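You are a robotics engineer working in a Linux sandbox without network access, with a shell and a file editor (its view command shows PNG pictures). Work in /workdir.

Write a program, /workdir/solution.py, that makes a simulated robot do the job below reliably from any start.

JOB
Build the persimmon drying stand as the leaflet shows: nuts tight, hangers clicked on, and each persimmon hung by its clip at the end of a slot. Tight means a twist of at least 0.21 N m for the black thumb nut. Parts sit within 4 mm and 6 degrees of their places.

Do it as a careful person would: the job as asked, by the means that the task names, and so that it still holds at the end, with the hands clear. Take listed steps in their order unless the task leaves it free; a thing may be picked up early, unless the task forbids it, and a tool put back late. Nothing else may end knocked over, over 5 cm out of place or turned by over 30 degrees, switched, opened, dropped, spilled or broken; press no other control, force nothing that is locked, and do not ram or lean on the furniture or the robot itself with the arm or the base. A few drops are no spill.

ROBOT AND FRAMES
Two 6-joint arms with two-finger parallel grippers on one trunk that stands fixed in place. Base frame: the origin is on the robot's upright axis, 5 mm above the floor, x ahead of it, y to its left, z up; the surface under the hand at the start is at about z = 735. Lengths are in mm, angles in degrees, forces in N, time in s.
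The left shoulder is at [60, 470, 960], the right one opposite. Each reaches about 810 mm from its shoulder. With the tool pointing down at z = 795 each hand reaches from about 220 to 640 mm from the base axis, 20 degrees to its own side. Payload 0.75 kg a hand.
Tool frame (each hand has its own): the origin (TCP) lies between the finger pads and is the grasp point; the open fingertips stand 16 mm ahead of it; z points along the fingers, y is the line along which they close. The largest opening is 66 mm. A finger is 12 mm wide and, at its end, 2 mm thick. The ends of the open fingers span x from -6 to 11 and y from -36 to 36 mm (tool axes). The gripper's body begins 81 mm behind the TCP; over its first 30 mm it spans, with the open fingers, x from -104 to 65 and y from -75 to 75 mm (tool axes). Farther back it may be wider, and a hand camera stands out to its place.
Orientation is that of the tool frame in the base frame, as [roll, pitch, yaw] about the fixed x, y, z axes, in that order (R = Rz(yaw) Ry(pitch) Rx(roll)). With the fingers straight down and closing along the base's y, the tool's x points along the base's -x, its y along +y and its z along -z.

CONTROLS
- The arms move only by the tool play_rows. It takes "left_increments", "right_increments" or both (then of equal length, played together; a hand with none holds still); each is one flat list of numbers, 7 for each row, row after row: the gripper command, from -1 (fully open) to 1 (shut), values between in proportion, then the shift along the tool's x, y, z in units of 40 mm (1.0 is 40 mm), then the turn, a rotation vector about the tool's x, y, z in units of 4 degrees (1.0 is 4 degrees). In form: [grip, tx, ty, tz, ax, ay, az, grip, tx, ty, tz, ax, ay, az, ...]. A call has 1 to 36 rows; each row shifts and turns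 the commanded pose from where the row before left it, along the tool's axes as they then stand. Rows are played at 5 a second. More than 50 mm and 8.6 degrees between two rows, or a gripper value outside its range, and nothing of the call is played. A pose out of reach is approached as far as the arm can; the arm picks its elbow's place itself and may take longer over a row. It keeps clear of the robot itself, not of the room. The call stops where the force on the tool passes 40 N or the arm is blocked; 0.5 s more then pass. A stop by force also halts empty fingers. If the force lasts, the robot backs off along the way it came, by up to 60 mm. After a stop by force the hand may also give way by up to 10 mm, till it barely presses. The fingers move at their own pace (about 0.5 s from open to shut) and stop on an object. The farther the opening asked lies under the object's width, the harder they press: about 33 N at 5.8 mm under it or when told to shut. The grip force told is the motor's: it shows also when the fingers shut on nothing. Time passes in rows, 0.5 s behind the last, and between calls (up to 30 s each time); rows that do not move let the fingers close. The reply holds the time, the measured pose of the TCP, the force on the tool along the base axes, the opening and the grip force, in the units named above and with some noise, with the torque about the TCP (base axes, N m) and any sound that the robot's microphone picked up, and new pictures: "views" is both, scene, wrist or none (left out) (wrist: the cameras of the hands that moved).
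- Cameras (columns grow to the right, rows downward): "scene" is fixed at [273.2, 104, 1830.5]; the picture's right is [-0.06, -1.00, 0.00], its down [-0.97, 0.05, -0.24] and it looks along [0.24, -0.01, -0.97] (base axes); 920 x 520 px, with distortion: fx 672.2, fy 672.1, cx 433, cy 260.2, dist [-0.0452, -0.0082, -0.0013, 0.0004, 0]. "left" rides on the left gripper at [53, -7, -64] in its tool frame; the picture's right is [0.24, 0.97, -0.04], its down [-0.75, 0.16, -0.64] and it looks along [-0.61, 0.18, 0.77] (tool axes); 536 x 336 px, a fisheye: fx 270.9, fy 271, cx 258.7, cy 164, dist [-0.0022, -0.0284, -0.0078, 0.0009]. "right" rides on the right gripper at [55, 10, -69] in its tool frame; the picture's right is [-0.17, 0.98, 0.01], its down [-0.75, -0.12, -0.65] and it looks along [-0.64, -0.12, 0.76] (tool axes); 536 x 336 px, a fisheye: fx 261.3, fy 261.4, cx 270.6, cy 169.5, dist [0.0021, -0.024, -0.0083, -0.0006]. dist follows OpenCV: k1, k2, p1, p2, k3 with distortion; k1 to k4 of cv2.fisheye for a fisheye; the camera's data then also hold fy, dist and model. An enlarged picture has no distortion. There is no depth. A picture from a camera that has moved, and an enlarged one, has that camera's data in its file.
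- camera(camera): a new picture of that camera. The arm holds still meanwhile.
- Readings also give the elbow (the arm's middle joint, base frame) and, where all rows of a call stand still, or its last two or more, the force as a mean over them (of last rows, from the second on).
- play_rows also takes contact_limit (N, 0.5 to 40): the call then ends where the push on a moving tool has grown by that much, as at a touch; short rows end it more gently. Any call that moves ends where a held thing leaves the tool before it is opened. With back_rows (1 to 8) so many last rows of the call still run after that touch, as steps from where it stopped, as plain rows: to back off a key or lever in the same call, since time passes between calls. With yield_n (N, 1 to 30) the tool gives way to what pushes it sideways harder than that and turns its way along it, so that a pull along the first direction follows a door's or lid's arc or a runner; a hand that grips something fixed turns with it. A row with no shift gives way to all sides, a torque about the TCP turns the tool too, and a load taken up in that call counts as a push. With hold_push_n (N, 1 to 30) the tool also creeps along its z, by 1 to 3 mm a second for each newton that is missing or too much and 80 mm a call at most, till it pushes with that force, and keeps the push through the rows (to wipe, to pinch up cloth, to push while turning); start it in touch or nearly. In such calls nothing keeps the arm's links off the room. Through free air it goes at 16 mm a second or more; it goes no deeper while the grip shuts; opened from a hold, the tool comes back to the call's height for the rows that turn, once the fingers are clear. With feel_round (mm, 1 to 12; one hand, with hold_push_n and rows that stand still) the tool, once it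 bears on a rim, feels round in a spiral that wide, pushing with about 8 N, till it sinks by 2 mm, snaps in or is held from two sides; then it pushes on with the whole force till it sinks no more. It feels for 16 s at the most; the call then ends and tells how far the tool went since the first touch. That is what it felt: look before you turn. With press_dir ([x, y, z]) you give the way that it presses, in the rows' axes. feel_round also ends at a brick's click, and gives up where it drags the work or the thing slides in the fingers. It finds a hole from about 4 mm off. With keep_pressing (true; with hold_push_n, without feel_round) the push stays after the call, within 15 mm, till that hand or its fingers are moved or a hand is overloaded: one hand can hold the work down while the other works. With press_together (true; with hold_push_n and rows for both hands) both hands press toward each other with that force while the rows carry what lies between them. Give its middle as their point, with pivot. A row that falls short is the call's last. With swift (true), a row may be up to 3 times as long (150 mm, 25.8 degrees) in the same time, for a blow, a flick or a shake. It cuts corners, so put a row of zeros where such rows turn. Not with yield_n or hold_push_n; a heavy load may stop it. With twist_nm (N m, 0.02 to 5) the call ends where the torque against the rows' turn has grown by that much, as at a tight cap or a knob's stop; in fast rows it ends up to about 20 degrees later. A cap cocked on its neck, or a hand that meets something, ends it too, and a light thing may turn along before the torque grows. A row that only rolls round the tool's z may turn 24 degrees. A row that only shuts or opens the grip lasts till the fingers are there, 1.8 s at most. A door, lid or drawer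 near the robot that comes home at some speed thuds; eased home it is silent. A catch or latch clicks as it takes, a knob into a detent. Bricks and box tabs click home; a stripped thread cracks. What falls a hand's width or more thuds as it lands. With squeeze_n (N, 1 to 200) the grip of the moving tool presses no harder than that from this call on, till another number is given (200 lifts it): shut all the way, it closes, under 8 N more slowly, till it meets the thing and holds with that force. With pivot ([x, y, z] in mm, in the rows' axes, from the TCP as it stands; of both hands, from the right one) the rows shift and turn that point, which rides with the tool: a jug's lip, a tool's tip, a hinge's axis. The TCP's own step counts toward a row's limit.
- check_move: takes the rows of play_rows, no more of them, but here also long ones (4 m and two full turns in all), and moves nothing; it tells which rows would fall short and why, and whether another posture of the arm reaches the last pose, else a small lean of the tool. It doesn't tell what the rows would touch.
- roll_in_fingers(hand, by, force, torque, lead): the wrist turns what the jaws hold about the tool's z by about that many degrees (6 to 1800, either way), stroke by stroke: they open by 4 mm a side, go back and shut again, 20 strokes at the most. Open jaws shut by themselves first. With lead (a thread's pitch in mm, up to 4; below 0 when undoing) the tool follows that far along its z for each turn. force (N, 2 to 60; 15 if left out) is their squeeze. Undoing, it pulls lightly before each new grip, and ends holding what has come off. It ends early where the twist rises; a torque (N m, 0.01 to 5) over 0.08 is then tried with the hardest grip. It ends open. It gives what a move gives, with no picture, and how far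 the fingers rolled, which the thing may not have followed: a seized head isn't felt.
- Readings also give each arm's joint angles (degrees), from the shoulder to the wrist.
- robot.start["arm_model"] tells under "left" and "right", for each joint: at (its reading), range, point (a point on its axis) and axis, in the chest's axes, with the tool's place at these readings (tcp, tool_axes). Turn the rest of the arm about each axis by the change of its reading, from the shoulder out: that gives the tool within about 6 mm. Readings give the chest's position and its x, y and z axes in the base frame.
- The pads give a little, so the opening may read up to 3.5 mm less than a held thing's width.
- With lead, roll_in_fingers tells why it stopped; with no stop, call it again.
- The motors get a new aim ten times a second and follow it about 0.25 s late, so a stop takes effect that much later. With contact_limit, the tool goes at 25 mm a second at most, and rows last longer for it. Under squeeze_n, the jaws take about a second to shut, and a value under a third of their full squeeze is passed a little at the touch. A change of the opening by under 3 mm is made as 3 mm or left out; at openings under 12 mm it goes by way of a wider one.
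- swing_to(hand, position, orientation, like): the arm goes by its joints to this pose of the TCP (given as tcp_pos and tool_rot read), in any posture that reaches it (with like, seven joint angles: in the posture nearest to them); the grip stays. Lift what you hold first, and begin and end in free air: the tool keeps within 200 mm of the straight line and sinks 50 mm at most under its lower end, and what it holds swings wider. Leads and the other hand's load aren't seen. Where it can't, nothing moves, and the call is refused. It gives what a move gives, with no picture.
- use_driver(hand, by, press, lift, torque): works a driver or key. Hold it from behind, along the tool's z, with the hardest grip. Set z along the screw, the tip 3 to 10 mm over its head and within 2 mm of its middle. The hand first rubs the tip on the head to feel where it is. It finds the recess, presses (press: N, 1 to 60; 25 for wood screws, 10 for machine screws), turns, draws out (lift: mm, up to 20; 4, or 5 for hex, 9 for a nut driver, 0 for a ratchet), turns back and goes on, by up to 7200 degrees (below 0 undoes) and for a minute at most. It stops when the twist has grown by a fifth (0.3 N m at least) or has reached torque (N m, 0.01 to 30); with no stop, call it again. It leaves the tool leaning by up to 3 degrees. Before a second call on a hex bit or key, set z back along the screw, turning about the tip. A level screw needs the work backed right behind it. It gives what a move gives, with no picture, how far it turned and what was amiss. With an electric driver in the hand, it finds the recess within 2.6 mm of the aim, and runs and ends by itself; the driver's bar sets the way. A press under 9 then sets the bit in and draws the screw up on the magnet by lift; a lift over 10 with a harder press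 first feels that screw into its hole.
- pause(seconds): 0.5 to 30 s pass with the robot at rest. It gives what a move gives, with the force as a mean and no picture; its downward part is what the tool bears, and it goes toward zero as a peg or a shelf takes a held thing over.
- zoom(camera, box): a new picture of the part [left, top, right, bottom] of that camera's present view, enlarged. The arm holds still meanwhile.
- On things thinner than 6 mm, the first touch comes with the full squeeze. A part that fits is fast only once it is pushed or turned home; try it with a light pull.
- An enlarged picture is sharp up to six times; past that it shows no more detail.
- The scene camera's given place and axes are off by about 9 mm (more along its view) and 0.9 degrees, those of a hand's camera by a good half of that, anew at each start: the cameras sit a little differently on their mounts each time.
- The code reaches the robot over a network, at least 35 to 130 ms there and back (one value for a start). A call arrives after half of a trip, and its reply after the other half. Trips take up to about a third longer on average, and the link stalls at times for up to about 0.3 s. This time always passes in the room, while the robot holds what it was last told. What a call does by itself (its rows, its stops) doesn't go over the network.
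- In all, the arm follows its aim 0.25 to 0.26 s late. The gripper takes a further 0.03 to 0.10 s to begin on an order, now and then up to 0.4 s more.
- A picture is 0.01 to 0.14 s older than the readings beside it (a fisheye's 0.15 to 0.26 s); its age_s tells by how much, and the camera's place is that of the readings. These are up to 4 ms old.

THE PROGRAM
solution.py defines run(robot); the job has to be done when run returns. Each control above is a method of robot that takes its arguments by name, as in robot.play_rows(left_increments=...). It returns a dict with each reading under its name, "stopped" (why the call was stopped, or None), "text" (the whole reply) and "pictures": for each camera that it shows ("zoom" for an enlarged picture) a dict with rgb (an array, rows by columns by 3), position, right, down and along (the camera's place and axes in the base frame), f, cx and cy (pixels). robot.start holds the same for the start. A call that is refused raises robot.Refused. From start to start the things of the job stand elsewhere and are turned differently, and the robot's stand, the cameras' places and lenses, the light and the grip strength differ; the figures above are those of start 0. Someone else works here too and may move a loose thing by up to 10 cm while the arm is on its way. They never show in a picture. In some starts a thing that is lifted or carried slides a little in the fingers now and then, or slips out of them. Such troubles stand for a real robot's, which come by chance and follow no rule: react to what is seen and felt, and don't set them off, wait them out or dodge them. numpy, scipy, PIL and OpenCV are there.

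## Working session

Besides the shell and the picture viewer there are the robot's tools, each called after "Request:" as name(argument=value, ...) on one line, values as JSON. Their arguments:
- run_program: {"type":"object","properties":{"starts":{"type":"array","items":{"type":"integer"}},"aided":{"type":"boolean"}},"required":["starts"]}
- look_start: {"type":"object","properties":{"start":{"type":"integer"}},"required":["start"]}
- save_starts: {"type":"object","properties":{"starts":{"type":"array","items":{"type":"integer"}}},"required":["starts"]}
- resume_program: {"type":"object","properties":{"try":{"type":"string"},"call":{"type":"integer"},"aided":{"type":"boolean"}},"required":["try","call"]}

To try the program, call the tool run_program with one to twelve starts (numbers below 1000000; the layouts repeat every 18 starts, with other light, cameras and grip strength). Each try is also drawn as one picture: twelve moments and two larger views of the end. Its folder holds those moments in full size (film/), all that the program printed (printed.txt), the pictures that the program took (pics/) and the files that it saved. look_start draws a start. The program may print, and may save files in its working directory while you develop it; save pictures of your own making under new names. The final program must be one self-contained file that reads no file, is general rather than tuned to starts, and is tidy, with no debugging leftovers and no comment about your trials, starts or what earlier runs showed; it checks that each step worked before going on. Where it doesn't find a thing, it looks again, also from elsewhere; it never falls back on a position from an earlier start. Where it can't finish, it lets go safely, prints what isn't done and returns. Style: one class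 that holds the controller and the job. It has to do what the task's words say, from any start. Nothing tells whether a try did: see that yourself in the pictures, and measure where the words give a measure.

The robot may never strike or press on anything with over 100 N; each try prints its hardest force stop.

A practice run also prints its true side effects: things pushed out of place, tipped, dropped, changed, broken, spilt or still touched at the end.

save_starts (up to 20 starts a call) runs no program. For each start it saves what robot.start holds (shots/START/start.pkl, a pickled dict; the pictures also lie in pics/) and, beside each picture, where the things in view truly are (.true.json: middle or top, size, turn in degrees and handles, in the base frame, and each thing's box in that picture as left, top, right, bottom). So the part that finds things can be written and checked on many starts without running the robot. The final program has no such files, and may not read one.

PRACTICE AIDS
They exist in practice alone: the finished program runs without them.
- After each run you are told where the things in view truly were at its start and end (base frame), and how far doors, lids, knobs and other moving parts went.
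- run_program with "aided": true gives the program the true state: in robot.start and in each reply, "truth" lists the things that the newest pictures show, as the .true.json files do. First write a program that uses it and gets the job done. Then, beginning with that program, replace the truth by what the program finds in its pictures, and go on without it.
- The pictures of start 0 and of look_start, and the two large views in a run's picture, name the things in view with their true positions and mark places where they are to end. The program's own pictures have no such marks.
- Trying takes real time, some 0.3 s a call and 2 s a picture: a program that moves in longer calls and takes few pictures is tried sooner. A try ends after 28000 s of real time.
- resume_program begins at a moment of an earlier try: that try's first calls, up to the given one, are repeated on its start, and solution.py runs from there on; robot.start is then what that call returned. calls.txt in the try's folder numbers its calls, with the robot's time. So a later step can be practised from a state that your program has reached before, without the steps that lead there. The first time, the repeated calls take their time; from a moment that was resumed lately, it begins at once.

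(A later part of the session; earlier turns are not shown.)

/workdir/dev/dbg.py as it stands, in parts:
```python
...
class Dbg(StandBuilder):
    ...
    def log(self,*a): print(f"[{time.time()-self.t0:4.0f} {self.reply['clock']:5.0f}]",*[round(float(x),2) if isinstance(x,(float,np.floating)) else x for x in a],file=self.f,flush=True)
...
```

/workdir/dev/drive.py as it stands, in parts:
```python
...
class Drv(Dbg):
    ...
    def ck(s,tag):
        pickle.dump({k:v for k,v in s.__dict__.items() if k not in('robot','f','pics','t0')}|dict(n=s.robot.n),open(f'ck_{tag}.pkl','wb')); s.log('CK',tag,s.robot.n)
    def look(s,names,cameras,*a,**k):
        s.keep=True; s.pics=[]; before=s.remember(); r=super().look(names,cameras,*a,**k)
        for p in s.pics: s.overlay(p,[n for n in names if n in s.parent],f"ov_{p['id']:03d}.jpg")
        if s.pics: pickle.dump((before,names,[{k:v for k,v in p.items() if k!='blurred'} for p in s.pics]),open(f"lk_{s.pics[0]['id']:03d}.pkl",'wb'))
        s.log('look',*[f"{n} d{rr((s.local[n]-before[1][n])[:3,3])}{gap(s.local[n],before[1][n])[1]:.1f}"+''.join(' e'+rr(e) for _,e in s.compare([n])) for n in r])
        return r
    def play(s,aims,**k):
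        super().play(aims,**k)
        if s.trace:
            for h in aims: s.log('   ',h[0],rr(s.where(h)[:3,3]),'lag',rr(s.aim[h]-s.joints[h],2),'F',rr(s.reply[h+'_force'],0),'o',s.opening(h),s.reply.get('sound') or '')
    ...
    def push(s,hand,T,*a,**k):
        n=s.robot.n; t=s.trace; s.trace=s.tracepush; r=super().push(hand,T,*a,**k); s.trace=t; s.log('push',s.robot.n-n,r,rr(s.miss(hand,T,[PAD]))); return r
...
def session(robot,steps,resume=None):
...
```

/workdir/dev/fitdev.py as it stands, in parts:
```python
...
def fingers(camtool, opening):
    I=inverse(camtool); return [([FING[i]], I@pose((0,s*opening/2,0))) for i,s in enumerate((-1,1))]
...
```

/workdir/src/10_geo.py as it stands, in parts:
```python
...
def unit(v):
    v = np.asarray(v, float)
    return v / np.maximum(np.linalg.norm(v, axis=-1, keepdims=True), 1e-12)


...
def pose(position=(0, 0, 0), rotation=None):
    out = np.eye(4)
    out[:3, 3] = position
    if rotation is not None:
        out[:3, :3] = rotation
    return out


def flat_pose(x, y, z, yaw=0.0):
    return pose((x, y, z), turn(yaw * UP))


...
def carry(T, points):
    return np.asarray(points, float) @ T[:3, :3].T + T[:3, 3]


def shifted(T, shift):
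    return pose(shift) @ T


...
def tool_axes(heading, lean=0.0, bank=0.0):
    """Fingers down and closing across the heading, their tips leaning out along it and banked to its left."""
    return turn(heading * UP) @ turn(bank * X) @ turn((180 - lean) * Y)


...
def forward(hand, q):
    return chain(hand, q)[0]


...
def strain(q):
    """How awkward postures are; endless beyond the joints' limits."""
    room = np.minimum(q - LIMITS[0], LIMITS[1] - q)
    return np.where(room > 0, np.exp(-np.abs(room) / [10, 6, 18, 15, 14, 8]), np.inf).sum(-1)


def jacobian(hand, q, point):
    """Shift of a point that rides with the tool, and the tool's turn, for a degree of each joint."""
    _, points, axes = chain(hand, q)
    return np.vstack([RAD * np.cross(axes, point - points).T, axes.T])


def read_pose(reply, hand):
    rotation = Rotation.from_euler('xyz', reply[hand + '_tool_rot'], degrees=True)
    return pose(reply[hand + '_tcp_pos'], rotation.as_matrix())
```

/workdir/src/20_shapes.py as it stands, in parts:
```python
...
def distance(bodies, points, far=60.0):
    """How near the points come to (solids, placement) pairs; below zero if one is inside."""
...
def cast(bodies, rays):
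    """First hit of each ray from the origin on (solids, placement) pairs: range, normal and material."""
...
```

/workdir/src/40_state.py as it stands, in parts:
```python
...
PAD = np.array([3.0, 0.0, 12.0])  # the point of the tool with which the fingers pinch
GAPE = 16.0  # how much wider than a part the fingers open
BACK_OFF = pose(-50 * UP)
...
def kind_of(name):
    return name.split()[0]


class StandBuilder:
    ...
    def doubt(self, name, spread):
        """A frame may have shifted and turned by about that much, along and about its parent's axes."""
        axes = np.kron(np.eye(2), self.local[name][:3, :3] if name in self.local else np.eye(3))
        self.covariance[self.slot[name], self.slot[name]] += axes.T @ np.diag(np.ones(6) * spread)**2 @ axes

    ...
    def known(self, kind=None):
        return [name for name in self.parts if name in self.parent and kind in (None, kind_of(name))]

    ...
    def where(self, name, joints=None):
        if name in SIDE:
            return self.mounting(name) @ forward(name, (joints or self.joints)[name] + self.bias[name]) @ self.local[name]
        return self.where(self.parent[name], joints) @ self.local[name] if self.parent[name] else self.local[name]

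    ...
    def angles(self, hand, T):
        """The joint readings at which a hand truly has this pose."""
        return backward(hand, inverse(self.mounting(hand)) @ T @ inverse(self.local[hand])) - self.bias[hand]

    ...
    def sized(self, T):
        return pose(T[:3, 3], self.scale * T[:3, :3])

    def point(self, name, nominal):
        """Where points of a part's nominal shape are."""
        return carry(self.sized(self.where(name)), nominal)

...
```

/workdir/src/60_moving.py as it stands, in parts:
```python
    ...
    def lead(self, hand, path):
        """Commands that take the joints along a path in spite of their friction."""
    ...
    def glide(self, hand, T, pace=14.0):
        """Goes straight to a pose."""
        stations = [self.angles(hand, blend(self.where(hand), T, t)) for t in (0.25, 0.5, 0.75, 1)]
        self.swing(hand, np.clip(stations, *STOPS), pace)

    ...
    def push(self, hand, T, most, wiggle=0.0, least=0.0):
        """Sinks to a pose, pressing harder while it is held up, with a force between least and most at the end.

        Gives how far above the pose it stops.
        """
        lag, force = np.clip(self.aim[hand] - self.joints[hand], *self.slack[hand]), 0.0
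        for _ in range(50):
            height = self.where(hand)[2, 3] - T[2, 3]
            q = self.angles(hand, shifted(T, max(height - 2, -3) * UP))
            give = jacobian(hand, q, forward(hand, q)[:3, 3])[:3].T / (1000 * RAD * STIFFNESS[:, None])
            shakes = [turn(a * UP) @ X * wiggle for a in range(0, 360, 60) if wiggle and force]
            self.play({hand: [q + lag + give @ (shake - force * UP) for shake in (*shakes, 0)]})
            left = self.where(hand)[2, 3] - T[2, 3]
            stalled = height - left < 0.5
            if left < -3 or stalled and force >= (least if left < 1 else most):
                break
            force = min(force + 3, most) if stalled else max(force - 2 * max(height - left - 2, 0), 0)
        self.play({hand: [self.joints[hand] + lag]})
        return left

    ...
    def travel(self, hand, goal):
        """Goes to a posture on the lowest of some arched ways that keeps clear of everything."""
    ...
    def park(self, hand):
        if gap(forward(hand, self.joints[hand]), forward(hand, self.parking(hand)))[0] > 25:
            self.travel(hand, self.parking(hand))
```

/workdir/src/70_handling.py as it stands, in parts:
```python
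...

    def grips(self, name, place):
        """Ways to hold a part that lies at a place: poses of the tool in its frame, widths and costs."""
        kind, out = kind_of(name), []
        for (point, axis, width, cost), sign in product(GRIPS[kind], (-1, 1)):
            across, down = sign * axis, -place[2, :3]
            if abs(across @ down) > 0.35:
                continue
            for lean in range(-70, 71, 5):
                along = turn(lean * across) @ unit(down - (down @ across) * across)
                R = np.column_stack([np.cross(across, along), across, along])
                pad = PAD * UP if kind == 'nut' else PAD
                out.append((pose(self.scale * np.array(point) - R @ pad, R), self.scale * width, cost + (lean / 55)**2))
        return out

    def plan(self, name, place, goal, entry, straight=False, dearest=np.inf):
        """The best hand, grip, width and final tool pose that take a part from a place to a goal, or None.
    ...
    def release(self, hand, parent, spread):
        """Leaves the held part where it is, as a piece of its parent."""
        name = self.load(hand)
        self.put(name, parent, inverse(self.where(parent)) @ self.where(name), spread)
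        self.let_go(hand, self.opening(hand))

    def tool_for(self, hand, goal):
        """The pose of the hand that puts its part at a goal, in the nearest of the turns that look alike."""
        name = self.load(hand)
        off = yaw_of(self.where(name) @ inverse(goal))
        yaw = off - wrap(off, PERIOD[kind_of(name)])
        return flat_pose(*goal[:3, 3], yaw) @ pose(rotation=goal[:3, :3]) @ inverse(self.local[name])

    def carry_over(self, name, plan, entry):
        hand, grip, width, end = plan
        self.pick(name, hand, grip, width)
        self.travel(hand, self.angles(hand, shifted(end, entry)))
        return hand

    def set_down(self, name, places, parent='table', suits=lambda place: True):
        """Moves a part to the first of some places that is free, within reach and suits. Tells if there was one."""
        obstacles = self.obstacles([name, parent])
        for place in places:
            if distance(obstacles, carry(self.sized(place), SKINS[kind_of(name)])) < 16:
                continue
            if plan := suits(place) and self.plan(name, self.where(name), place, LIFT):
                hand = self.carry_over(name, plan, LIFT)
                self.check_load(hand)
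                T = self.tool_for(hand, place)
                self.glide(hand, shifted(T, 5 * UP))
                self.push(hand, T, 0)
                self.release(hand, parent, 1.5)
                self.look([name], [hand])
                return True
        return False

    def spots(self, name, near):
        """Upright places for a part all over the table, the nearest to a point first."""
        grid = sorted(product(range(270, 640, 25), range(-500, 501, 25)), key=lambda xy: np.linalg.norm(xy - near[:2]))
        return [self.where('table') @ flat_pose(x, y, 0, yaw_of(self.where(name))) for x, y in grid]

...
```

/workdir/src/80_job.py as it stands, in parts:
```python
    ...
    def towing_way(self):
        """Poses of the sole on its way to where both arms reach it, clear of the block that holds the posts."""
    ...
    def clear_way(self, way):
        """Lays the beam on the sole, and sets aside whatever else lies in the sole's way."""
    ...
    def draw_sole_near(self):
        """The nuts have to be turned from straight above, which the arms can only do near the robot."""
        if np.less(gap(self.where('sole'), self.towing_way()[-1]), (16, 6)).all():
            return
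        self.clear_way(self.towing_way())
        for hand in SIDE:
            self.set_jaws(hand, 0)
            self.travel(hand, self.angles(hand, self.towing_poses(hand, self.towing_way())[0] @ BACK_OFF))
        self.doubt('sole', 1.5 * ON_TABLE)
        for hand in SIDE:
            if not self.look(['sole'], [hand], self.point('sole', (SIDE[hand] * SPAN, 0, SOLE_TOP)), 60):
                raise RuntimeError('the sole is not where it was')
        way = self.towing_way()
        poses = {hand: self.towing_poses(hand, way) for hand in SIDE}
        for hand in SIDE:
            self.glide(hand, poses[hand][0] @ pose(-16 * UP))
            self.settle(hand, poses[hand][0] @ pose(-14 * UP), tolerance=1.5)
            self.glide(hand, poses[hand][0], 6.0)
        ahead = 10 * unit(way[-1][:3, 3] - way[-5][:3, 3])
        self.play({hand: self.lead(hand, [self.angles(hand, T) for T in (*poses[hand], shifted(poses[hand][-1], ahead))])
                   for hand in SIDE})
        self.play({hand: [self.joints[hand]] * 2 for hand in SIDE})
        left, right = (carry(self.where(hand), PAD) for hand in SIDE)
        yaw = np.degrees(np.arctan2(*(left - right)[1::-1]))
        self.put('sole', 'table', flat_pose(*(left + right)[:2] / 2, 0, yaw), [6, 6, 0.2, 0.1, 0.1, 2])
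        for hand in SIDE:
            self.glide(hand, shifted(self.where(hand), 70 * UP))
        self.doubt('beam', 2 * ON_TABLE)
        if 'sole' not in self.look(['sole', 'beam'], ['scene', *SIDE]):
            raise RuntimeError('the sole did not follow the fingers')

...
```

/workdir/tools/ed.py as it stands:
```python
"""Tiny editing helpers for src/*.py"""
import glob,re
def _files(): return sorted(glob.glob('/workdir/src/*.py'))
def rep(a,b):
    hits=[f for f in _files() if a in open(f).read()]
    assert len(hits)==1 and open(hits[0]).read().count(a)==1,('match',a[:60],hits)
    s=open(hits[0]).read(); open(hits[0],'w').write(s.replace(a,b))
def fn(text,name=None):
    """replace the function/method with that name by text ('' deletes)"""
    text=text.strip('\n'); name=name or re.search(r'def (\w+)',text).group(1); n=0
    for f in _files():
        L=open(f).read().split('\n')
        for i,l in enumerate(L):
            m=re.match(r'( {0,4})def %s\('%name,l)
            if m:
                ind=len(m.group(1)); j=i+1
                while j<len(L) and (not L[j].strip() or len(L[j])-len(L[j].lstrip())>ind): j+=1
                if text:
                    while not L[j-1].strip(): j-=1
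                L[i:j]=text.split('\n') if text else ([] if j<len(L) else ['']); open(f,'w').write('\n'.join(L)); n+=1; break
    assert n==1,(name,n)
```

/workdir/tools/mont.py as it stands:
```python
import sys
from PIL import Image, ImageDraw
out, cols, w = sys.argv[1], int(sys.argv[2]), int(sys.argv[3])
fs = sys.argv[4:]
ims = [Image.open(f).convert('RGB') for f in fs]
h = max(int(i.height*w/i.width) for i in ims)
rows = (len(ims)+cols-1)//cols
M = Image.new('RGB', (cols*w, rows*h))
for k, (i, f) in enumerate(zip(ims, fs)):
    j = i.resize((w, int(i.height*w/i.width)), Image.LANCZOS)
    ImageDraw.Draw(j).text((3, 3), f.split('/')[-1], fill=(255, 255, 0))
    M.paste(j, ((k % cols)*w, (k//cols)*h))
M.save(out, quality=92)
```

```bash
cd /workdir; cat runs/013*/log.txt | cut -c1-700; tail -3 runs/013*/calls.txt; python3 tools/mont.py tmp/a.jpg 3 480 $(ls runs/013*/pics/*zoom*.png | tail -3)
```

```text
clock: 185.7
left_tcp_pos: [319.0, 175.0, 823.4]
left_tool_rot: [178.1, -15.7, -179.8]
left_force: [-6.0, 5.0, 0.5]
left_wrist_torque: [-0.05, -0.18, -0.01]
left_opening: 32.1
left_grip_force: 0.1
left_joint angles: [43.9, 28.3, 0.0, 98.6, 10.4, 66.2, 38.5]
left_elbow: [199.9, 334.9, 1196.0]
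right_tcp_pos: [151.5, -262.2, 1031.8]
right_tool_rot: [-179.1, 1.6, -115.0]
right_force: [3.4, 5.8, 1.6]
right_wrist_torque: [0.24, -0.06, 0.01]
right_opening: 42.1
right_grip_force: 0.1
right_joint angles: [67.1, -25.9, 0.0, 120.6, -1.0, 83.8, 2.1]
right_elbow: [30.0, -541.1, 1256.1]
left joints allow a turn about the tool's z of: [210.0, -130.0]
chest position: [-0.0, 0.1, 960.0]
chest axes: [[1.0, 0.0, 0.0], [0.0, 1.0, 0.0], [0.0, 0.0, 1.0]]
clock: 189.2
left_tcp_pos: [319.7, 173.6, 824.6]
left_tool_rot: [178.3, -15.7, -179.8]
left_force: [-6.0, 5.6, -0.3]
left_mean force: [-5.97, 5.72, 0.14]
left_wrist_torque: [-0.21, -0.22, 0.05]
left_opening: 14.6
left_grip_force: 5.2
left_joint angles: [43.9, 28.3, 0.0, 98.3, 10.6, 66.4, 38.4]
left_elbow: [199.9, 334.9, 1196.0]
right_tcp_pos: [151.5, -262.2, 1031.8]
right_tool_rot: [-179.1, 1.6, -115.0]
right_force: [3.7, 5.8, 1.3]
right_mean force: [3.43, 6.03, 1.5]
right_wrist_torque: [0.24, -0.08, 0.02]
right_opening: 42.1
right_grip_force: 0.0
right_joint angles: [67.1, -25.9, 0.0, 120.6, -1.0, 83.8, 2.1]
right_elbow: [30.0, -541.1, 1256.1]
left joints allow a turn about the tool's z of: [210.0, -130.0]
chest position: [-0.0, 0.1, 960.0]
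chest axes: [[1.0, 0.0, 0.0], [0.0, 1.0, 0.0], [0.0, 0.0, 1.0]]
clock: 191.5
left_tcp_pos: [326.3, 174.1, 847.8]
left_tool_rot: [176.9, -17.4, -179.7]
left_force: [-0.9, -0.3, -6.6]
left_mean force: [-1.35, 0.41, -6.8]
left_wrist_torque: [-0.25, -0.18, 0.04]
left_opening: 14.6
left_grip_force: 4.8
left_joint angles: [43.2, 27.9, 0.0, 94.1, 10.0, 73.1, 38.8]
left_elbow: [201.1, 337.9, 1197.0]
right_tcp_pos: [151.5, -262.2, 1031.8]
right_tool_rot: [-179.1, 1.6, -115.0]
right_force: [3.5, 6.2, 1.5]
right_mean force: [3.29, 5.98, 1.62]
right_wrist_torque: [0.22, -0.01, 0.02]
right_opening: 42.1
right_grip_force: 0.1
right_joint angles: [67.1, -25.9, 0.0, 120.6, -1.0, 83.8, 2.1]
right_elbow: [30.0, -541.1, 1256.1]
left joints allow a turn about the tool's z of: [210.0, -130.0]
chest position: [-0.0, 0.1, 960.0]
chest axes: [[1.0, 0.0, 0.0], [0.0, 1.0, 0.0], [0.0, 0.0, 1.0]]
101 189.3 s zoom
102 191.5 s play_rows
103 191.7 s zoom
```

View /workdir/tmp/a.jpg

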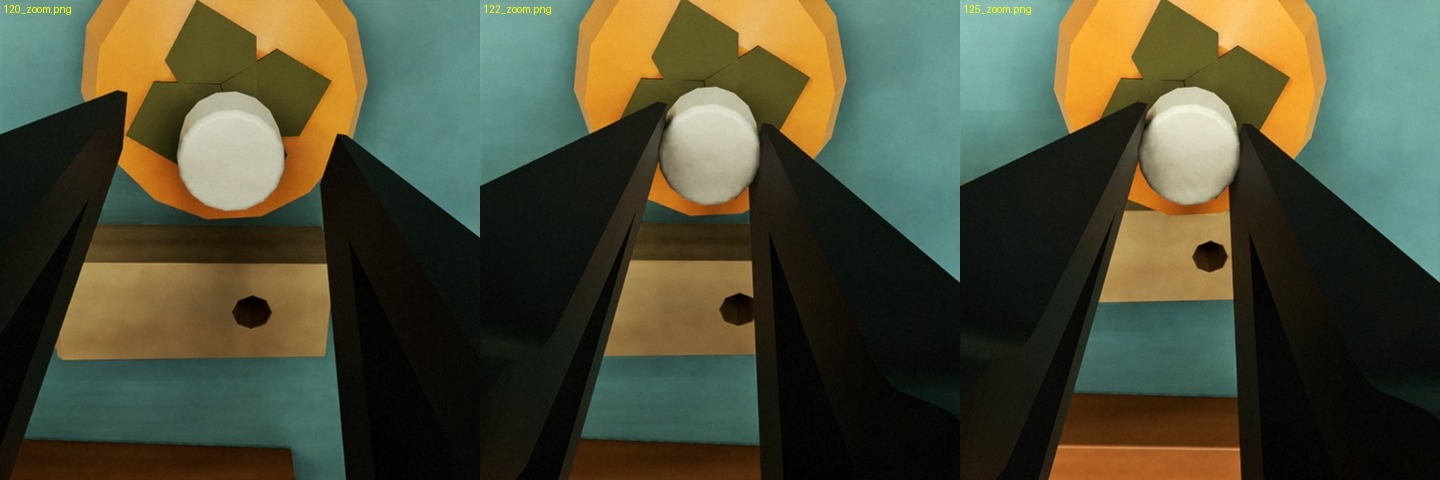

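```bash
cd /workdir; cat > solution.py <<'E'
def run(robot):
    f=open('log.txt','w')
    for s in (4,5,6,7,8,9):
        r=robot.play_rows(left_increments=[1,0,0,0,0,0,0]*8,squeeze_n=s); print(s,r['left_opening'],r['left_grip_force'],[k for k in r if k not in robot.start],file=f)
    robot.zoom(camera='left',box=[150,80,330,260])
E
```

```text
(no output)
```

Request:
resume_program(try="012_start0", call=98)

```text
start 0: the program ran to its end; ended at 200 s after 7 calls; force stops 0; side effects: ps fruit is still touched; picture: runs/014_start0/film.png
truly, at the start (base frame, mm): drying stand sole middle [538.0, 56.0, 749.0], turned -84.0 degrees; notched beam middle [398.0, 50.0, 747.0], turned -79.0 degrees; stand post middle [573.0, -191.0, 823.0], turned 97.0 degrees; stand post middle [639.0, -182.0, 823.0], turned -85.0 degrees; peeled persimmon middle [311.0, 169.0, 775.0], turned -62.0 degrees; peeled persimmon middle [465.0, 280.0, 775.0], turned -94.0 degrees; peeled persimmon middle [555.0, 303.0, 775.0], turned -99.0 degrees; peeled persimmon middle [331.0, 339.0, 775.0], turned -117.0 degrees; peeled persimmon middle [441.0, 408.0, 775.0], turned -70.0 degrees; peeled persimmon middle [609.0, 424.0, 775.0], turned -100.0 degrees; black thumb nut middle [454.0, -174.0, 744.0], turned -118.0 degrees; black thumb nut middle [499.0, -218.0, 744.0], turned -41.0 degrees; green fruit hanger middle [366.0, -255.0, 753.0], turned 0.0 degrees; green fruit hanger middle [557.0, -324.0, 753.0], turned 21.0 degrees; green fruit hanger middle [666.0, -331.0, 753.0], turned -20.0 degrees
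truly, at the end (base frame, mm): drying stand sole middle [538.0, 56.0, 749.0], turned -84.0 degrees; notched beam middle [398.0, 50.0, 747.0], turned -79.0 degrees; stand post middle [573.0, -191.0, 823.0], turned 97.0 degrees; stand post middle [639.0, -182.0, 823.0], turned -85.0 degrees; peeled persimmon middle [310.0, 168.0, 776.0], turned -62.0 degrees; peeled persimmon middle [465.0, 280.0, 775.0], turned -94.0 degrees; peeled persimmon middle [555.0, 303.0, 775.0], turned -99.0 degrees; peeled persimmon middle [331.0, 339.0, 775.0], turned -117.0 degrees; peeled persimmon middle [441.0, 408.0, 775.0], turned -70.0 degrees; peeled persimmon middle [609.0, 424.0, 775.0], turned -100.0 degrees; black thumb nut middle [440.0, -223.0, 744.0], turned -16.0 degrees; black thumb nut middle [499.0, -218.0, 744.0], turned -41.0 degrees; green fruit hanger middle [365.0, -297.0, 753.0], turned -1.0 degrees; green fruit hanger middle [557.0, -324.0, 753.0], turned 21.0 degrees; green fruit hanger middle [666.0, -331.0, 753.0], turned -20.0 degrees
```

```bash
cd /workdir; cat runs/014*/log.txt | cut -c1-700
```

```text
4 14.6 5.4 ['left_mean force', 'right_mean force']
5 14.6 5.2 ['left_mean force', 'right_mean force']
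6 14.6 4.8 ['left_mean force', 'right_mean force']
7 14.6 4.8 ['left_mean force', 'right_mean force']
8 14.6 4.8 ['left_mean force', 'right_mean force']
9 14.3 9.1 ['left_mean force', 'right_mean force']
```

```bash
cd /workdir; sed -i 's/(4,5,6,7,8,9)/(16,)/' solution.py
```

```text
(no output)
```

Request:
resume_program(try="012_start0", call=98)

```text
start 0: the program ran to its end; ended at 189 s after 2 calls; force stops 0; side effects: ps fruit is still touched; picture: runs/015_start0/film.png
truly, at the start (base frame, mm): drying stand sole middle [538.0, 56.0, 749.0], turned -84.0 degrees; notched beam middle [398.0, 50.0, 747.0], turned -79.0 degrees; stand post middle [573.0, -191.0, 823.0], turned 97.0 degrees; stand post middle [639.0, -182.0, 823.0], turned -85.0 degrees; peeled persimmon middle [311.0, 169.0, 775.0], turned -62.0 degrees; peeled persimmon middle [465.0, 280.0, 775.0], turned -94.0 degrees; peeled persimmon middle [555.0, 303.0, 775.0], turned -99.0 degrees; peeled persimmon middle [331.0, 339.0, 775.0], turned -117.0 degrees; peeled persimmon middle [441.0, 408.0, 775.0], turned -70.0 degrees; peeled persimmon middle [609.0, 424.0, 775.0], turned -100.0 degrees; black thumb nut middle [454.0, -174.0, 744.0], turned -118.0 degrees; black thumb nut middle [499.0, -218.0, 744.0], turned -41.0 degrees; green fruit hanger middle [366.0, -255.0, 753.0], turned 0.0 degrees; green fruit hanger middle [557.0, -324.0, 753.0], turned 21.0 degrees; green fruit hanger middle [666.0, -331.0, 753.0], turned -20.0 degrees
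truly, at the end (base frame, mm): drying stand sole middle [538.0, 56.0, 749.0], turned -84.0 degrees; notched beam middle [398.0, 50.0, 747.0], turned -79.0 degrees; stand post middle [573.0, -191.0, 823.0], turned 97.0 degrees; stand post middle [639.0, -182.0, 823.0], turned -85.0 degrees; peeled persimmon middle [311.0, 168.0, 776.0], turned -62.0 degrees; peeled persimmon middle [465.0, 280.0, 775.0], turned -94.0 degrees; peeled persimmon middle [555.0, 303.0, 775.0], turned -99.0 degrees; peeled persimmon middle [331.0, 339.0, 775.0], turned -117.0 degrees; peeled persimmon middle [441.0, 408.0, 775.0], turned -70.0 degrees; peeled persimmon middle [609.0, 424.0, 775.0], turned -100.0 degrees; black thumb nut middle [440.0, -223.0, 744.0], turned -16.0 degrees; black thumb nut middle [499.0, -218.0, 744.0], turned -41.0 degrees; green fruit hanger middle [365.0, -297.0, 753.0], turned -1.0 degrees; green fruit hanger middle [557.0, -324.0, 753.0], turned 21.0 degrees; green fruit hanger middle [666.0, -331.0, 753.0], turned -20.0 degrees
```

```bash
cd /workdir; cat runs/015*/log.txt | cut -c1-700
```

```text
16 13.2 14.7 ['left_mean force', 'right_mean force']
```

```bash
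cd /workdir; python3 - <<'E'
import sys; sys.path.insert(0,'tools')
from ed import *
fn('''
    def set_jaws(self, hand, opening, squeeze=200):
        self.jaws[hand] = float(np.clip(1 - opening / 33, -1, 1))
        self.play({hand: [self.aim[hand]] * 3}, squeeze_n=squeeze)
''')
rep("""        self.set_jaws(hand, 0)
        if not -5""","""        self.set_jaws(hand, 0, FRUIT_SQUEEZE if kind_of(name) == 'persimmon' else 200)
        if not -5""")
rep("GAPE = 16.0","FRUIT_SQUEEZE = 7.0\nGAPE = 16.0")
rep("self.push(hand, T, 0)","self.push(hand, T, 6)")
E
cat > solution.py <<'E'
import sys; sys.path.insert(0,'/workdir/dev')
from drive import *
def steps(B):
    B.clear_way(B.towing_way()); B.ck('clear')
    B.trace=True
    B.draw_sole_near(); B.ck('tow')
def run(robot): session(robot,steps,('012_start0','survey'))
E
```

```text
(no output)
```

Request:
resume_program(try="012_start0", call=47, aided=true)

```text
start 0: the program ran to its end; ended at 289 s after 112 calls; force stops 0; side effects: none; picture: runs/016_start0/film.png
truly, at the start (base frame, mm): drying stand sole middle [538.0, 56.0, 749.0], turned -84.0 degrees; notched beam middle [398.0, 50.0, 747.0], turned -79.0 degrees; stand post middle [573.0, -191.0, 823.0], turned 97.0 degrees; stand post middle [639.0, -182.0, 823.0], turned -85.0 degrees; peeled persimmon middle [311.0, 169.0, 775.0], turned -62.0 degrees; peeled persimmon middle [465.0, 280.0, 775.0], turned -94.0 degrees; peeled persimmon middle [555.0, 303.0, 775.0], turned -99.0 degrees; peeled persimmon middle [331.0, 339.0, 775.0], turned -117.0 degrees; peeled persimmon middle [441.0, 408.0, 775.0], turned -70.0 degrees; peeled persimmon middle [609.0, 424.0, 775.0], turned -100.0 degrees; black thumb nut middle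 [454.0, -174.0, 744.0], turned -118.0 degrees; black thumb nut middle [499.0, -218.0, 744.0], turned -41.0 degrees; green fruit hanger middle [366.0, -255.0, 753.0], turned 0.0 degrees; green fruit hanger middle [557.0, -324.0, 753.0], turned 21.0 degrees; green fruit hanger middle [666.0, -331.0, 753.0], turned -20.0 degrees
truly, at the end (base frame, mm): drying stand sole middle [349.0, 5.0, 749.0], turned -91.0 degrees; notched beam middle [315.0, 8.0, 774.0], turned -92.0 degrees; stand post middle [573.0, -191.0, 823.0], turned 97.0 degrees; stand post middle [639.0, -182.0, 823.0], turned -85.0 degrees; peeled persimmon middle [265.0, 248.0, 775.0], turned -107.0 degrees; peeled persimmon middle [465.0, 280.0, 775.0], turned -94.0 degrees; peeled persimmon middle [555.0, 303.0, 775.0], turned -99.0 degrees; peeled persimmon middle [331.0, 339.0, 775.0], turned -117.0 degrees; peeled persimmon middle [441.0, 408.0, 775.0], turned -70.0 degrees; peeled persimmon middle [609.0, 424.0, 775.0], turned -100.0 degrees; black thumb nut middle [440.0, -224.0, 744.0], turned -18.0 degrees; black thumb nut middle [499.0, -218.0, 744.0], turned -41.0 degrees; green fruit hanger middle [365.0, -298.0, 753.0], turned -1.0 degrees; green fruit hanger middle [557.0, -324.0, 753.0], turned 21.0 degrees; green fruit hanger middle [666.0, -331.0, 753.0], turned -20.0 degrees; post block middle [606.0, -187.0, 749.0], turned -83.0 degrees
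```

```bash
cd /workdir; cat runs/016*/log.txt | cut -c1-200 | tail -n +15
```

```text
[  46   158] push 4 -0.35 [1.1 0.3 0.4]
hanger 1@34r:0.70 [  48   162] look hanger 1 d[-0.1 -0.0 0.2]1.0 e[3.5 -2.2 -0.2 0.2 0.9]
[  48   162] PICK persimmon 1 left lean 15 w 15.81
persimmon 1@35l:0.86 [  54   172] look persimmon 1 d[-0.3 0.7 0.2]0.1 e[3.6 0.1 1.0 0.0 0.2]
[  58   179] settle 5 [-1.3 0.2 -4.3] [-0.2 0.1 -0.1] 0.11
persimmon 1@36l:0.68 [  62   184] look persimmon 1 d[-1.0 0.6 4.1]0.8 e[4.8 0.6 -3.8 0.0 0.5]
[  62   184] held 14.6 [-0.6 0.6 4.1] [-0.2 1.0 0.0]
persimmon 1@37l:0.66 [  67   188] look persimmon 1 d[-0.1 0.1 0.7]0.2 e[5.3 -0.3 -4.3 0.0 -0.6]
[  75   198] push 9 -1.88 [0.4 1.1 1.9]
persimmon 1@38l:0.85 [  78   202] look persimmon 1 d[0.1 -0.5 2.1]0.5 e[4.2 0.6 1.4 0.0 0.4]
[  78   202] PICK beam left lean 20 w 29.51
beam@39l:0.89 [  83   211] look beam d[-0.0 0.2 0.0]0.1 e[4.2 -1.0 0.5 0.1 0.1]
[  85   214] settle 1 [0.5 -1.8 -4.5] [-0.1 -0.1 0.1] 0.64
beam@40l:0.85 [  89   218] look beam d[-0.2 -0.1 0.5]0.2 e[4.0 -0.8 -0.6 -0.2 0.3]
[  89   218] held 28.6 [-1.5 -0.0 0.3] [-0.8 -1.0 0.2]
beam@41l:0.87 [  93   222] look beam d[-0.1 -0.0 -0.0]0.2 e[3.3 -0.9 0.6 -0.3 -0.1]
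[  99   228] push 5 -0.37 [-1.1 -0.1 0.2]
beam@42l:0.91 [ 101   232] look beam d[-0.6 -0.3 0.1]0.6 e[4.4 -2.0 1.1 0.4 0.3]
[ 101   232] CK clear 140
[ 102   234]     l [481.6 72.9 830.7] lag [0.13 -2.11 0.60 0.35 -0.18 -0.21] F [8 -7 -4] o 0.0 
[ 111   244]     l [528.4 197.0 817.9] lag [0.07 0.21 0.87 0.65 -0.73 -0.02] F [3 -2 3] o 0.0 
[ 112   245]     r [149.8 -265.8 1036.3] lag [0.23 0.25 -0.13 -0.02 0.42 -0.01] F [4 4 2] o 0.0 
[ 120   254]     r [529.2 -99.7 811.6] lag [-0.22 0.89 -0.43 -1.41 -0.44 0.90] F [-7 -6 4] o 0.0 
sole@43l:0.85 [ 121   254] look sole d[0.1 0.5 -0.1]0.2 e[4.7 -0.7 0.8 -0.1 0.1]
sole@44r:0.77 [ 122   254] look sole d[-0.1 -0.1 0.1]0.1 e[4.6 -0.7 0.9 -0.2 0.2]
[ 134   266]     l [530.1 195.8 782.3] lag [0.05 0.30 0.39 0.66 -0.25 -0.33] F [0 -1 3] o 0.0 
[ 135   266]     l [529.3 196.6 780.8] lag [0.09 0.26 0.36 0.50 0.32 -0.36] F [-4 1 3] o 0.0 
[ 135   266] settle 1 [-0.7 1.8 -1.0] [0.1 1.0 0.5] 0.3
[ 137   269]     l [531.6 196.3 767.1] lag [0.07 0.20 0.26 0.56 -0.54 -0.16] F [-2 0 5] o 0.0 
[ 141   272]     r [550.7 -87.5 782.7] lag [0.10 0.59 -0.29 -0.63 0.14 0.14] F [-8 -7 2] o 0.0 
[ 141   273]     r [552.6 -86.9 781.7] lag [-0.30 0.36 0.12 -0.53 -0.72 0.05] F [-10 -8 2] o 0.0 
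[ 141   273] settle 1 [1.6 0.6 -0.3] [-0.4 0.0 0.7] 0.23
[ 144   275]     r [558.2 -87.0 769.3] lag [-0.27 0.60 -0.36 -0.15 -0.18 -0.35] F [-7 -6 3] o 0.0 
[ 155   282]     l [357.4 140.1 777.0] lag [-1.49 -0.64 0.40 -0.51 -0.00 -0.45] F [10 -2 3] o 0.0 
[ 155   282]     r [349.1 -144.6 774.8] lag [0.34 -0.84 0.56 -0.03 0.01 0.50] F [8 6 -1] o 0.0 
[ 156   283]     l [355.8 139.3 776.9] lag [0.20 0.01 -0.05 0.07 -0.05 0.06] F [0 -1 1] o 0.0 
[ 156   283]     r [348.1 -144.9 774.6] lag [0.05 0.07 -0.19 -0.39 0.07 0.43] F [0 -2 0] o 0.0 
[ 159   286]     l [354.5 142.3 847.0] lag [0.04 -1.39 -0.61 0.09 0.40 -0.34] F [-1 0 -5] o 0.0 
[ 161   288]     r [346.4 -146.1 846.3] lag [0.03 -1.18 -0.66 -0.52 0.46 0.65] F [-1 0 -6] o 0.0 
sole@45s,46l,47r:0.87 beam@45s,46l,47r:0.00 [ 163   288] look sole d[3.9 6.5 -0.1]0.1 e[4.3 -1.3 0.6 -0.6 0.0]
[ 163   288] CK tow 159
[ 163   288] CK end 159
```

```bash
cd /workdir; ls runs/016*/film;  tools/ov 016 4 400 36 38 40 42 43 44 45 46; python3 tools/mont.py tmp/b.jpg 2 700 $(ls runs/016*/film/* | tail -4)
```

```text
00_0s.png
01_33s.png
02_46s.png
03_69s.png
04_91s.png
05_109s.png
06_125s.png
07_151s.png
08_181s.png
09_213s.png
10_244s.png
11_289s.png
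```

View /workdir/tmp/a.jpg

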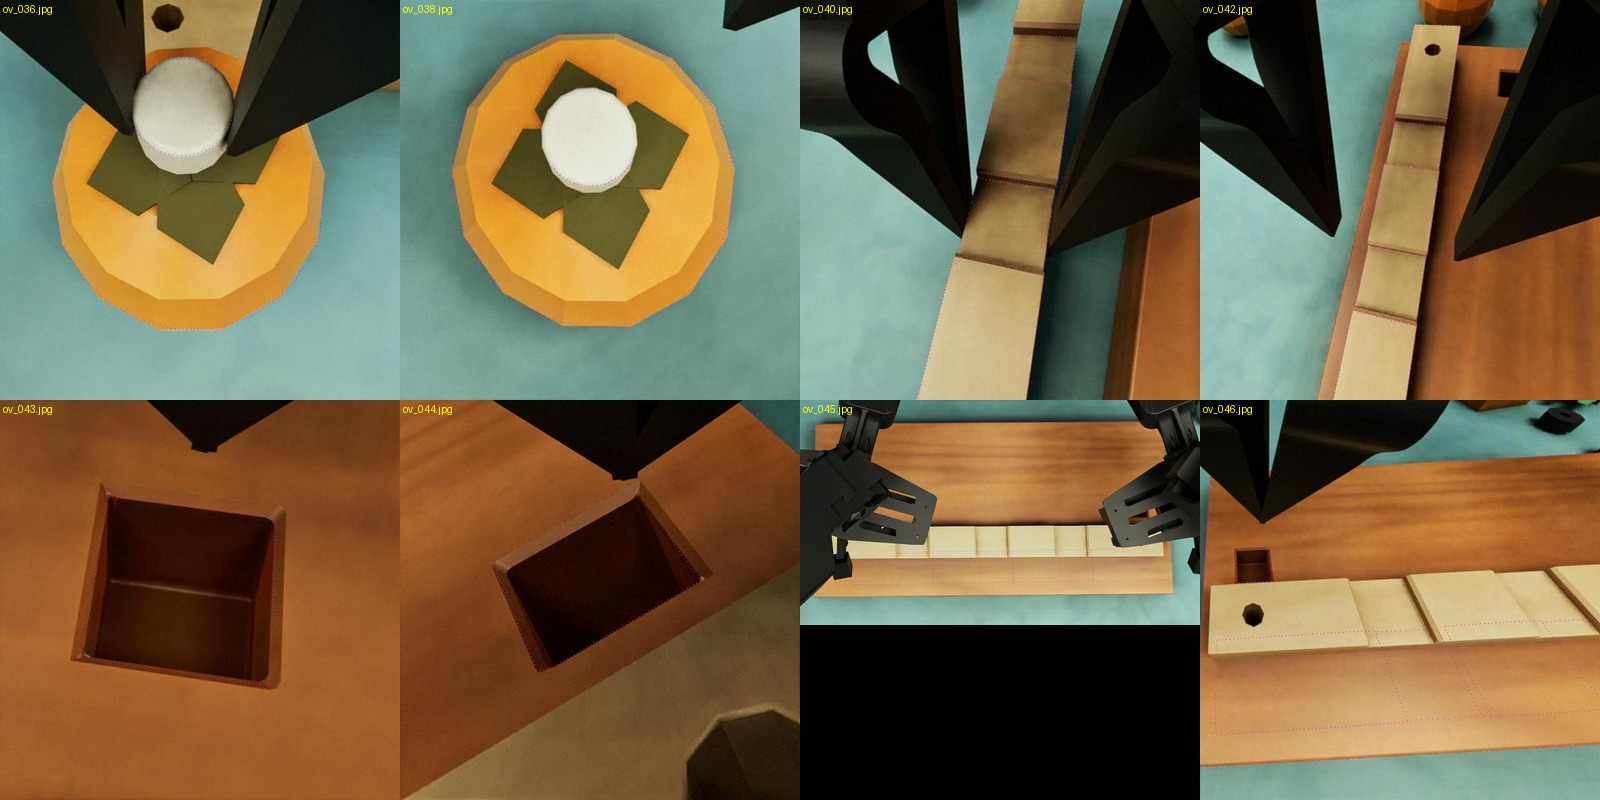

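View /workdir/tmp/b.jpg

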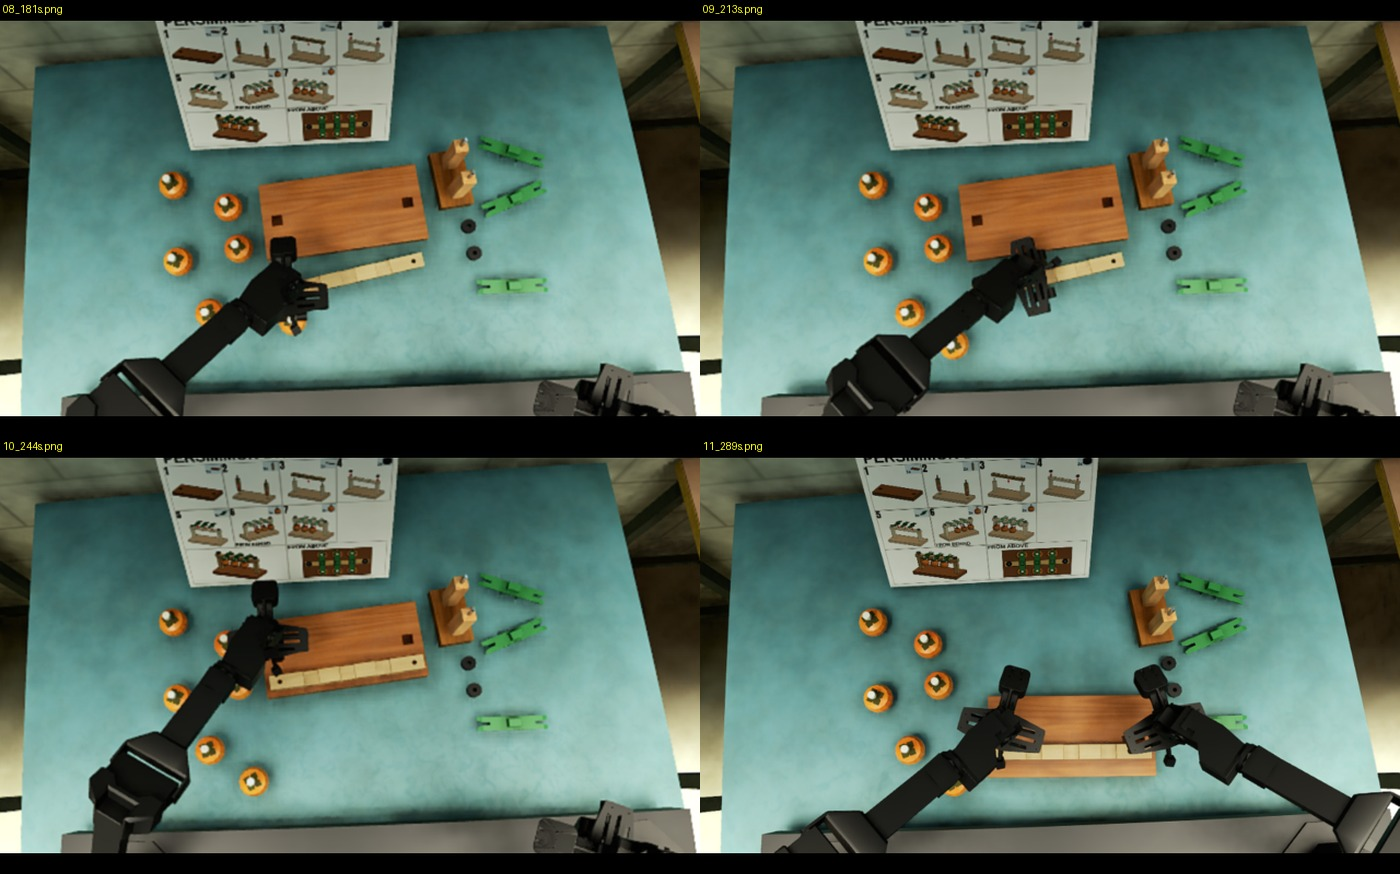

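```bash
cd /workdir; python3 - <<'E'
import sys; sys.path.insert(0,'tools')
from ed import *
rep('''def read_pose(''','''def give(hand, q, force):
    """How far the command has to lie beyond the joints for the tool to press with a force."""
    return jacobian(hand, q, forward(hand, q)[:3, 3])[:3].T @ force / (1000 * RAD * STIFFNESS)


def read_pose(''')
rep("""            give = jacobian(hand, q, forward(hand, q)[:3, 3])[:3].T / (1000 * RAD * STIFFNESS[:, None])
""","")
rep("q + lag + give @ (shake - force * UP)","q + lag + give(hand, q, shake - force * UP)")
rep("""        ahead = 10 * unit(way[-1][:3, 3] - way[-5][:3, 3])
        self.play({hand: self.lead(hand, [self.angles(hand, T) for T in (*poses[hand], shifted(poses[hand][-1], ahead))])
                   for hand in SIDE})
""","""        pull = 4 * unit(way[-1][:3, 3] - way[0][:3, 3]) - 3 * UP
        self.play({hand: [q + give(hand, q, pull) for q in self.lead(hand, self.angles(hand, np.array(poses[hand])))]
                   for hand in SIDE})
""")
rep("self.doubt('beam', 2 * ON_TABLE)","self.doubt('beam', [5, 15, 0, 0, 0, 3])")
rep('''    def grips(self''','''    def watch(self, hand, points):
        """Takes a hand to where its camera sees some points from the side, between its open fingers."""
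        points = np.atleast_2d(points)
        target, eye = points.mean(0), self.local[hand + ' camera'][:3, 3]
        heading = np.degrees(np.arctan2(*(target - SHOULDER[hand])[1::-1]))
        obstacles, hull, options = self.obstacles((), hand), self.hull(66), []
        for skew, lean, reach in product(range(-60, 61, 15), (0, 15, 25, 35), (200, 240, 280, 330)):
            R = tool_axes(heading + skew, lean)
            T = pose(target - R @ (eye - reach * unit(eye)), R)
            camera, q = carry(T, eye), self.angles(hand, T)
            if np.isfinite(strain(q)) and self.room(obstacles, carry(T, hull), 45.0) >= 45:
                hits = cast([(solids, shifted(S, -camera)) for solids, S in obstacles], unit(points - camera))[0]
                hidden = np.mean(hits < np.linalg.norm(points - camera, axis=1) - 20)
                options.append((10 * hidden + strain(q) + reach / 200 - lean / 25, len(options), q))
        if options:
            self.set_jaws(hand, 66)
            self.travel(hand, min(options)[2])

    def grips(self''')
fn('''
    def room(self, obstacles, points, far=30.0):
        return min(distance(obstacles, points, far), points[:, 2].min() - self.where('table')[2, 3])
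''')
E
cat > solution.py <<'E'
import sys; sys.path.insert(0,'/workdir/dev')
from drive import *
def steps(B):
    B.doubt('beam',[5,15,0,0,0,3]); B.look(['beam'],['scene','left','right'])
    for h in SIDE: B.park(h)
    for n in (B.known('persimmon')[1],'nut 1','hanger 1',min(B.known('post'),key=lambda n:B.where(n)[0,3])):
        s=1 if 'pers' in n else -1
        goal=B.where('table')@flat_pose(420,s*60,170 if 'pers' in n else 230,45*s)
        h=B.carry_over(n,B.plan(n,B.where(n),goal,0*UP,dearest=MAKESHIFT),0*UP); o=OTHER[h]
        B.set_jaws(o,66)
        for skew,lean in ((0,50),(30,62),(-30,40)):
            t=B.point(n,(0,0,55 if 'pers' in n else 8)); eye=B.local[o+' camera'][:3,3]; R=tool_axes(np.degrees(np.arctan2(*(t-SHOULDER[o])[1::-1]))+skew,lean)
            q=B.angles(o,pose(t-R@(eye-220*unit(eye)),R)); B.log(q)
            if q[4]<10: continue
            B.travel(o,q); B.look([n],[o,h])
        B.park(o)
        spot=[p for p in B.spots(n,np.array([400,s*400])) if distance(B.obstacles([n]),carry(B.sized(p),SKINS[kind_of(n)]))>30][0]
        if 'post' in n: break
        T=B.tool_for(h,spot); B.travel(h,B.angles(h,shifted(T,LIFT))); B.glide(h,shifted(T,4*UP)); B.push(h,T,6); B.release(h,'table',1); B.park(h)
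def run(robot): session(robot,steps,('016_start0','tow'))
E
```

```text
(no output)
```

Request:
resume_program(try="016_start0", call=159, aided=true)

```text
start 0: the program ran to its end; ended at 530 s after 118 calls; force stops 0; side effects: ps post is still touched; picture: runs/017_start0/film.png
truly, at the start (base frame, mm): drying stand sole middle [538.0, 56.0, 749.0], turned -84.0 degrees; notched beam middle [398.0, 50.0, 747.0], turned -79.0 degrees; stand post middle [573.0, -191.0, 823.0], turned 97.0 degrees; stand post middle [639.0, -182.0, 823.0], turned -85.0 degrees; peeled persimmon middle [311.0, 169.0, 775.0], turned -62.0 degrees; peeled persimmon middle [465.0, 280.0, 775.0], turned -94.0 degrees; peeled persimmon middle [555.0, 303.0, 775.0], turned -99.0 degrees; peeled persimmon middle [331.0, 339.0, 775.0], turned -117.0 degrees; peeled persimmon middle [441.0, 408.0, 775.0], turned -70.0 degrees; peeled persimmon middle [609.0, 424.0, 775.0], turned -100.0 degrees; black thumb nut middle [454.0, -174.0, 744.0], turned -118.0 degrees; black thumb nut middle [499.0, -218.0, 744.0], turned -41.0 degrees; green fruit hanger middle [366.0, -255.0, 753.0], turned 0.0 degrees; green fruit hanger middle [557.0, -324.0, 753.0], turned 21.0 degrees; green fruit hanger middle [666.0, -331.0, 753.0], turned -20.0 degrees
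truly, at the end (base frame, mm): drying stand sole middle [349.0, 5.0, 749.0], turned -91.0 degrees; notched beam middle [315.0, 8.0, 774.0], turned -92.0 degrees; stand post middle [417.0, -62.0, 1027.0], turned 134.0 degrees; stand post middle [639.0, -182.0, 823.0], turned -85.0 degrees; peeled persimmon middle [265.0, 248.0, 775.0], turned -107.0 degrees; peeled persimmon middle [465.0, 280.0, 775.0], turned -94.0 degrees; peeled persimmon middle [342.0, 449.0, 775.0], turned -179.0 degrees; peeled persimmon middle [331.0, 339.0, 775.0], turned -117.0 degrees; peeled persimmon middle [441.0, 408.0, 775.0], turned -70.0 degrees; peeled persimmon middle [609.0, 424.0, 775.0], turned -100.0 degrees; black thumb nut middle [393.0, -417.0, 744.0], turned -114.0 degrees; black thumb nut middle [499.0, -218.0, 744.0], turned -41.0 degrees; green fruit hanger middle [440.0, -369.0, 753.0], turned -136.0 degrees; green fruit hanger middle [557.0, -324.0, 753.0], turned 21.0 degrees; green fruit hanger middle [666.0, -331.0, 753.0], turned -20.0 degrees; post block middle [605.0, -186.0, 749.0], turned -83.0 degrees
```

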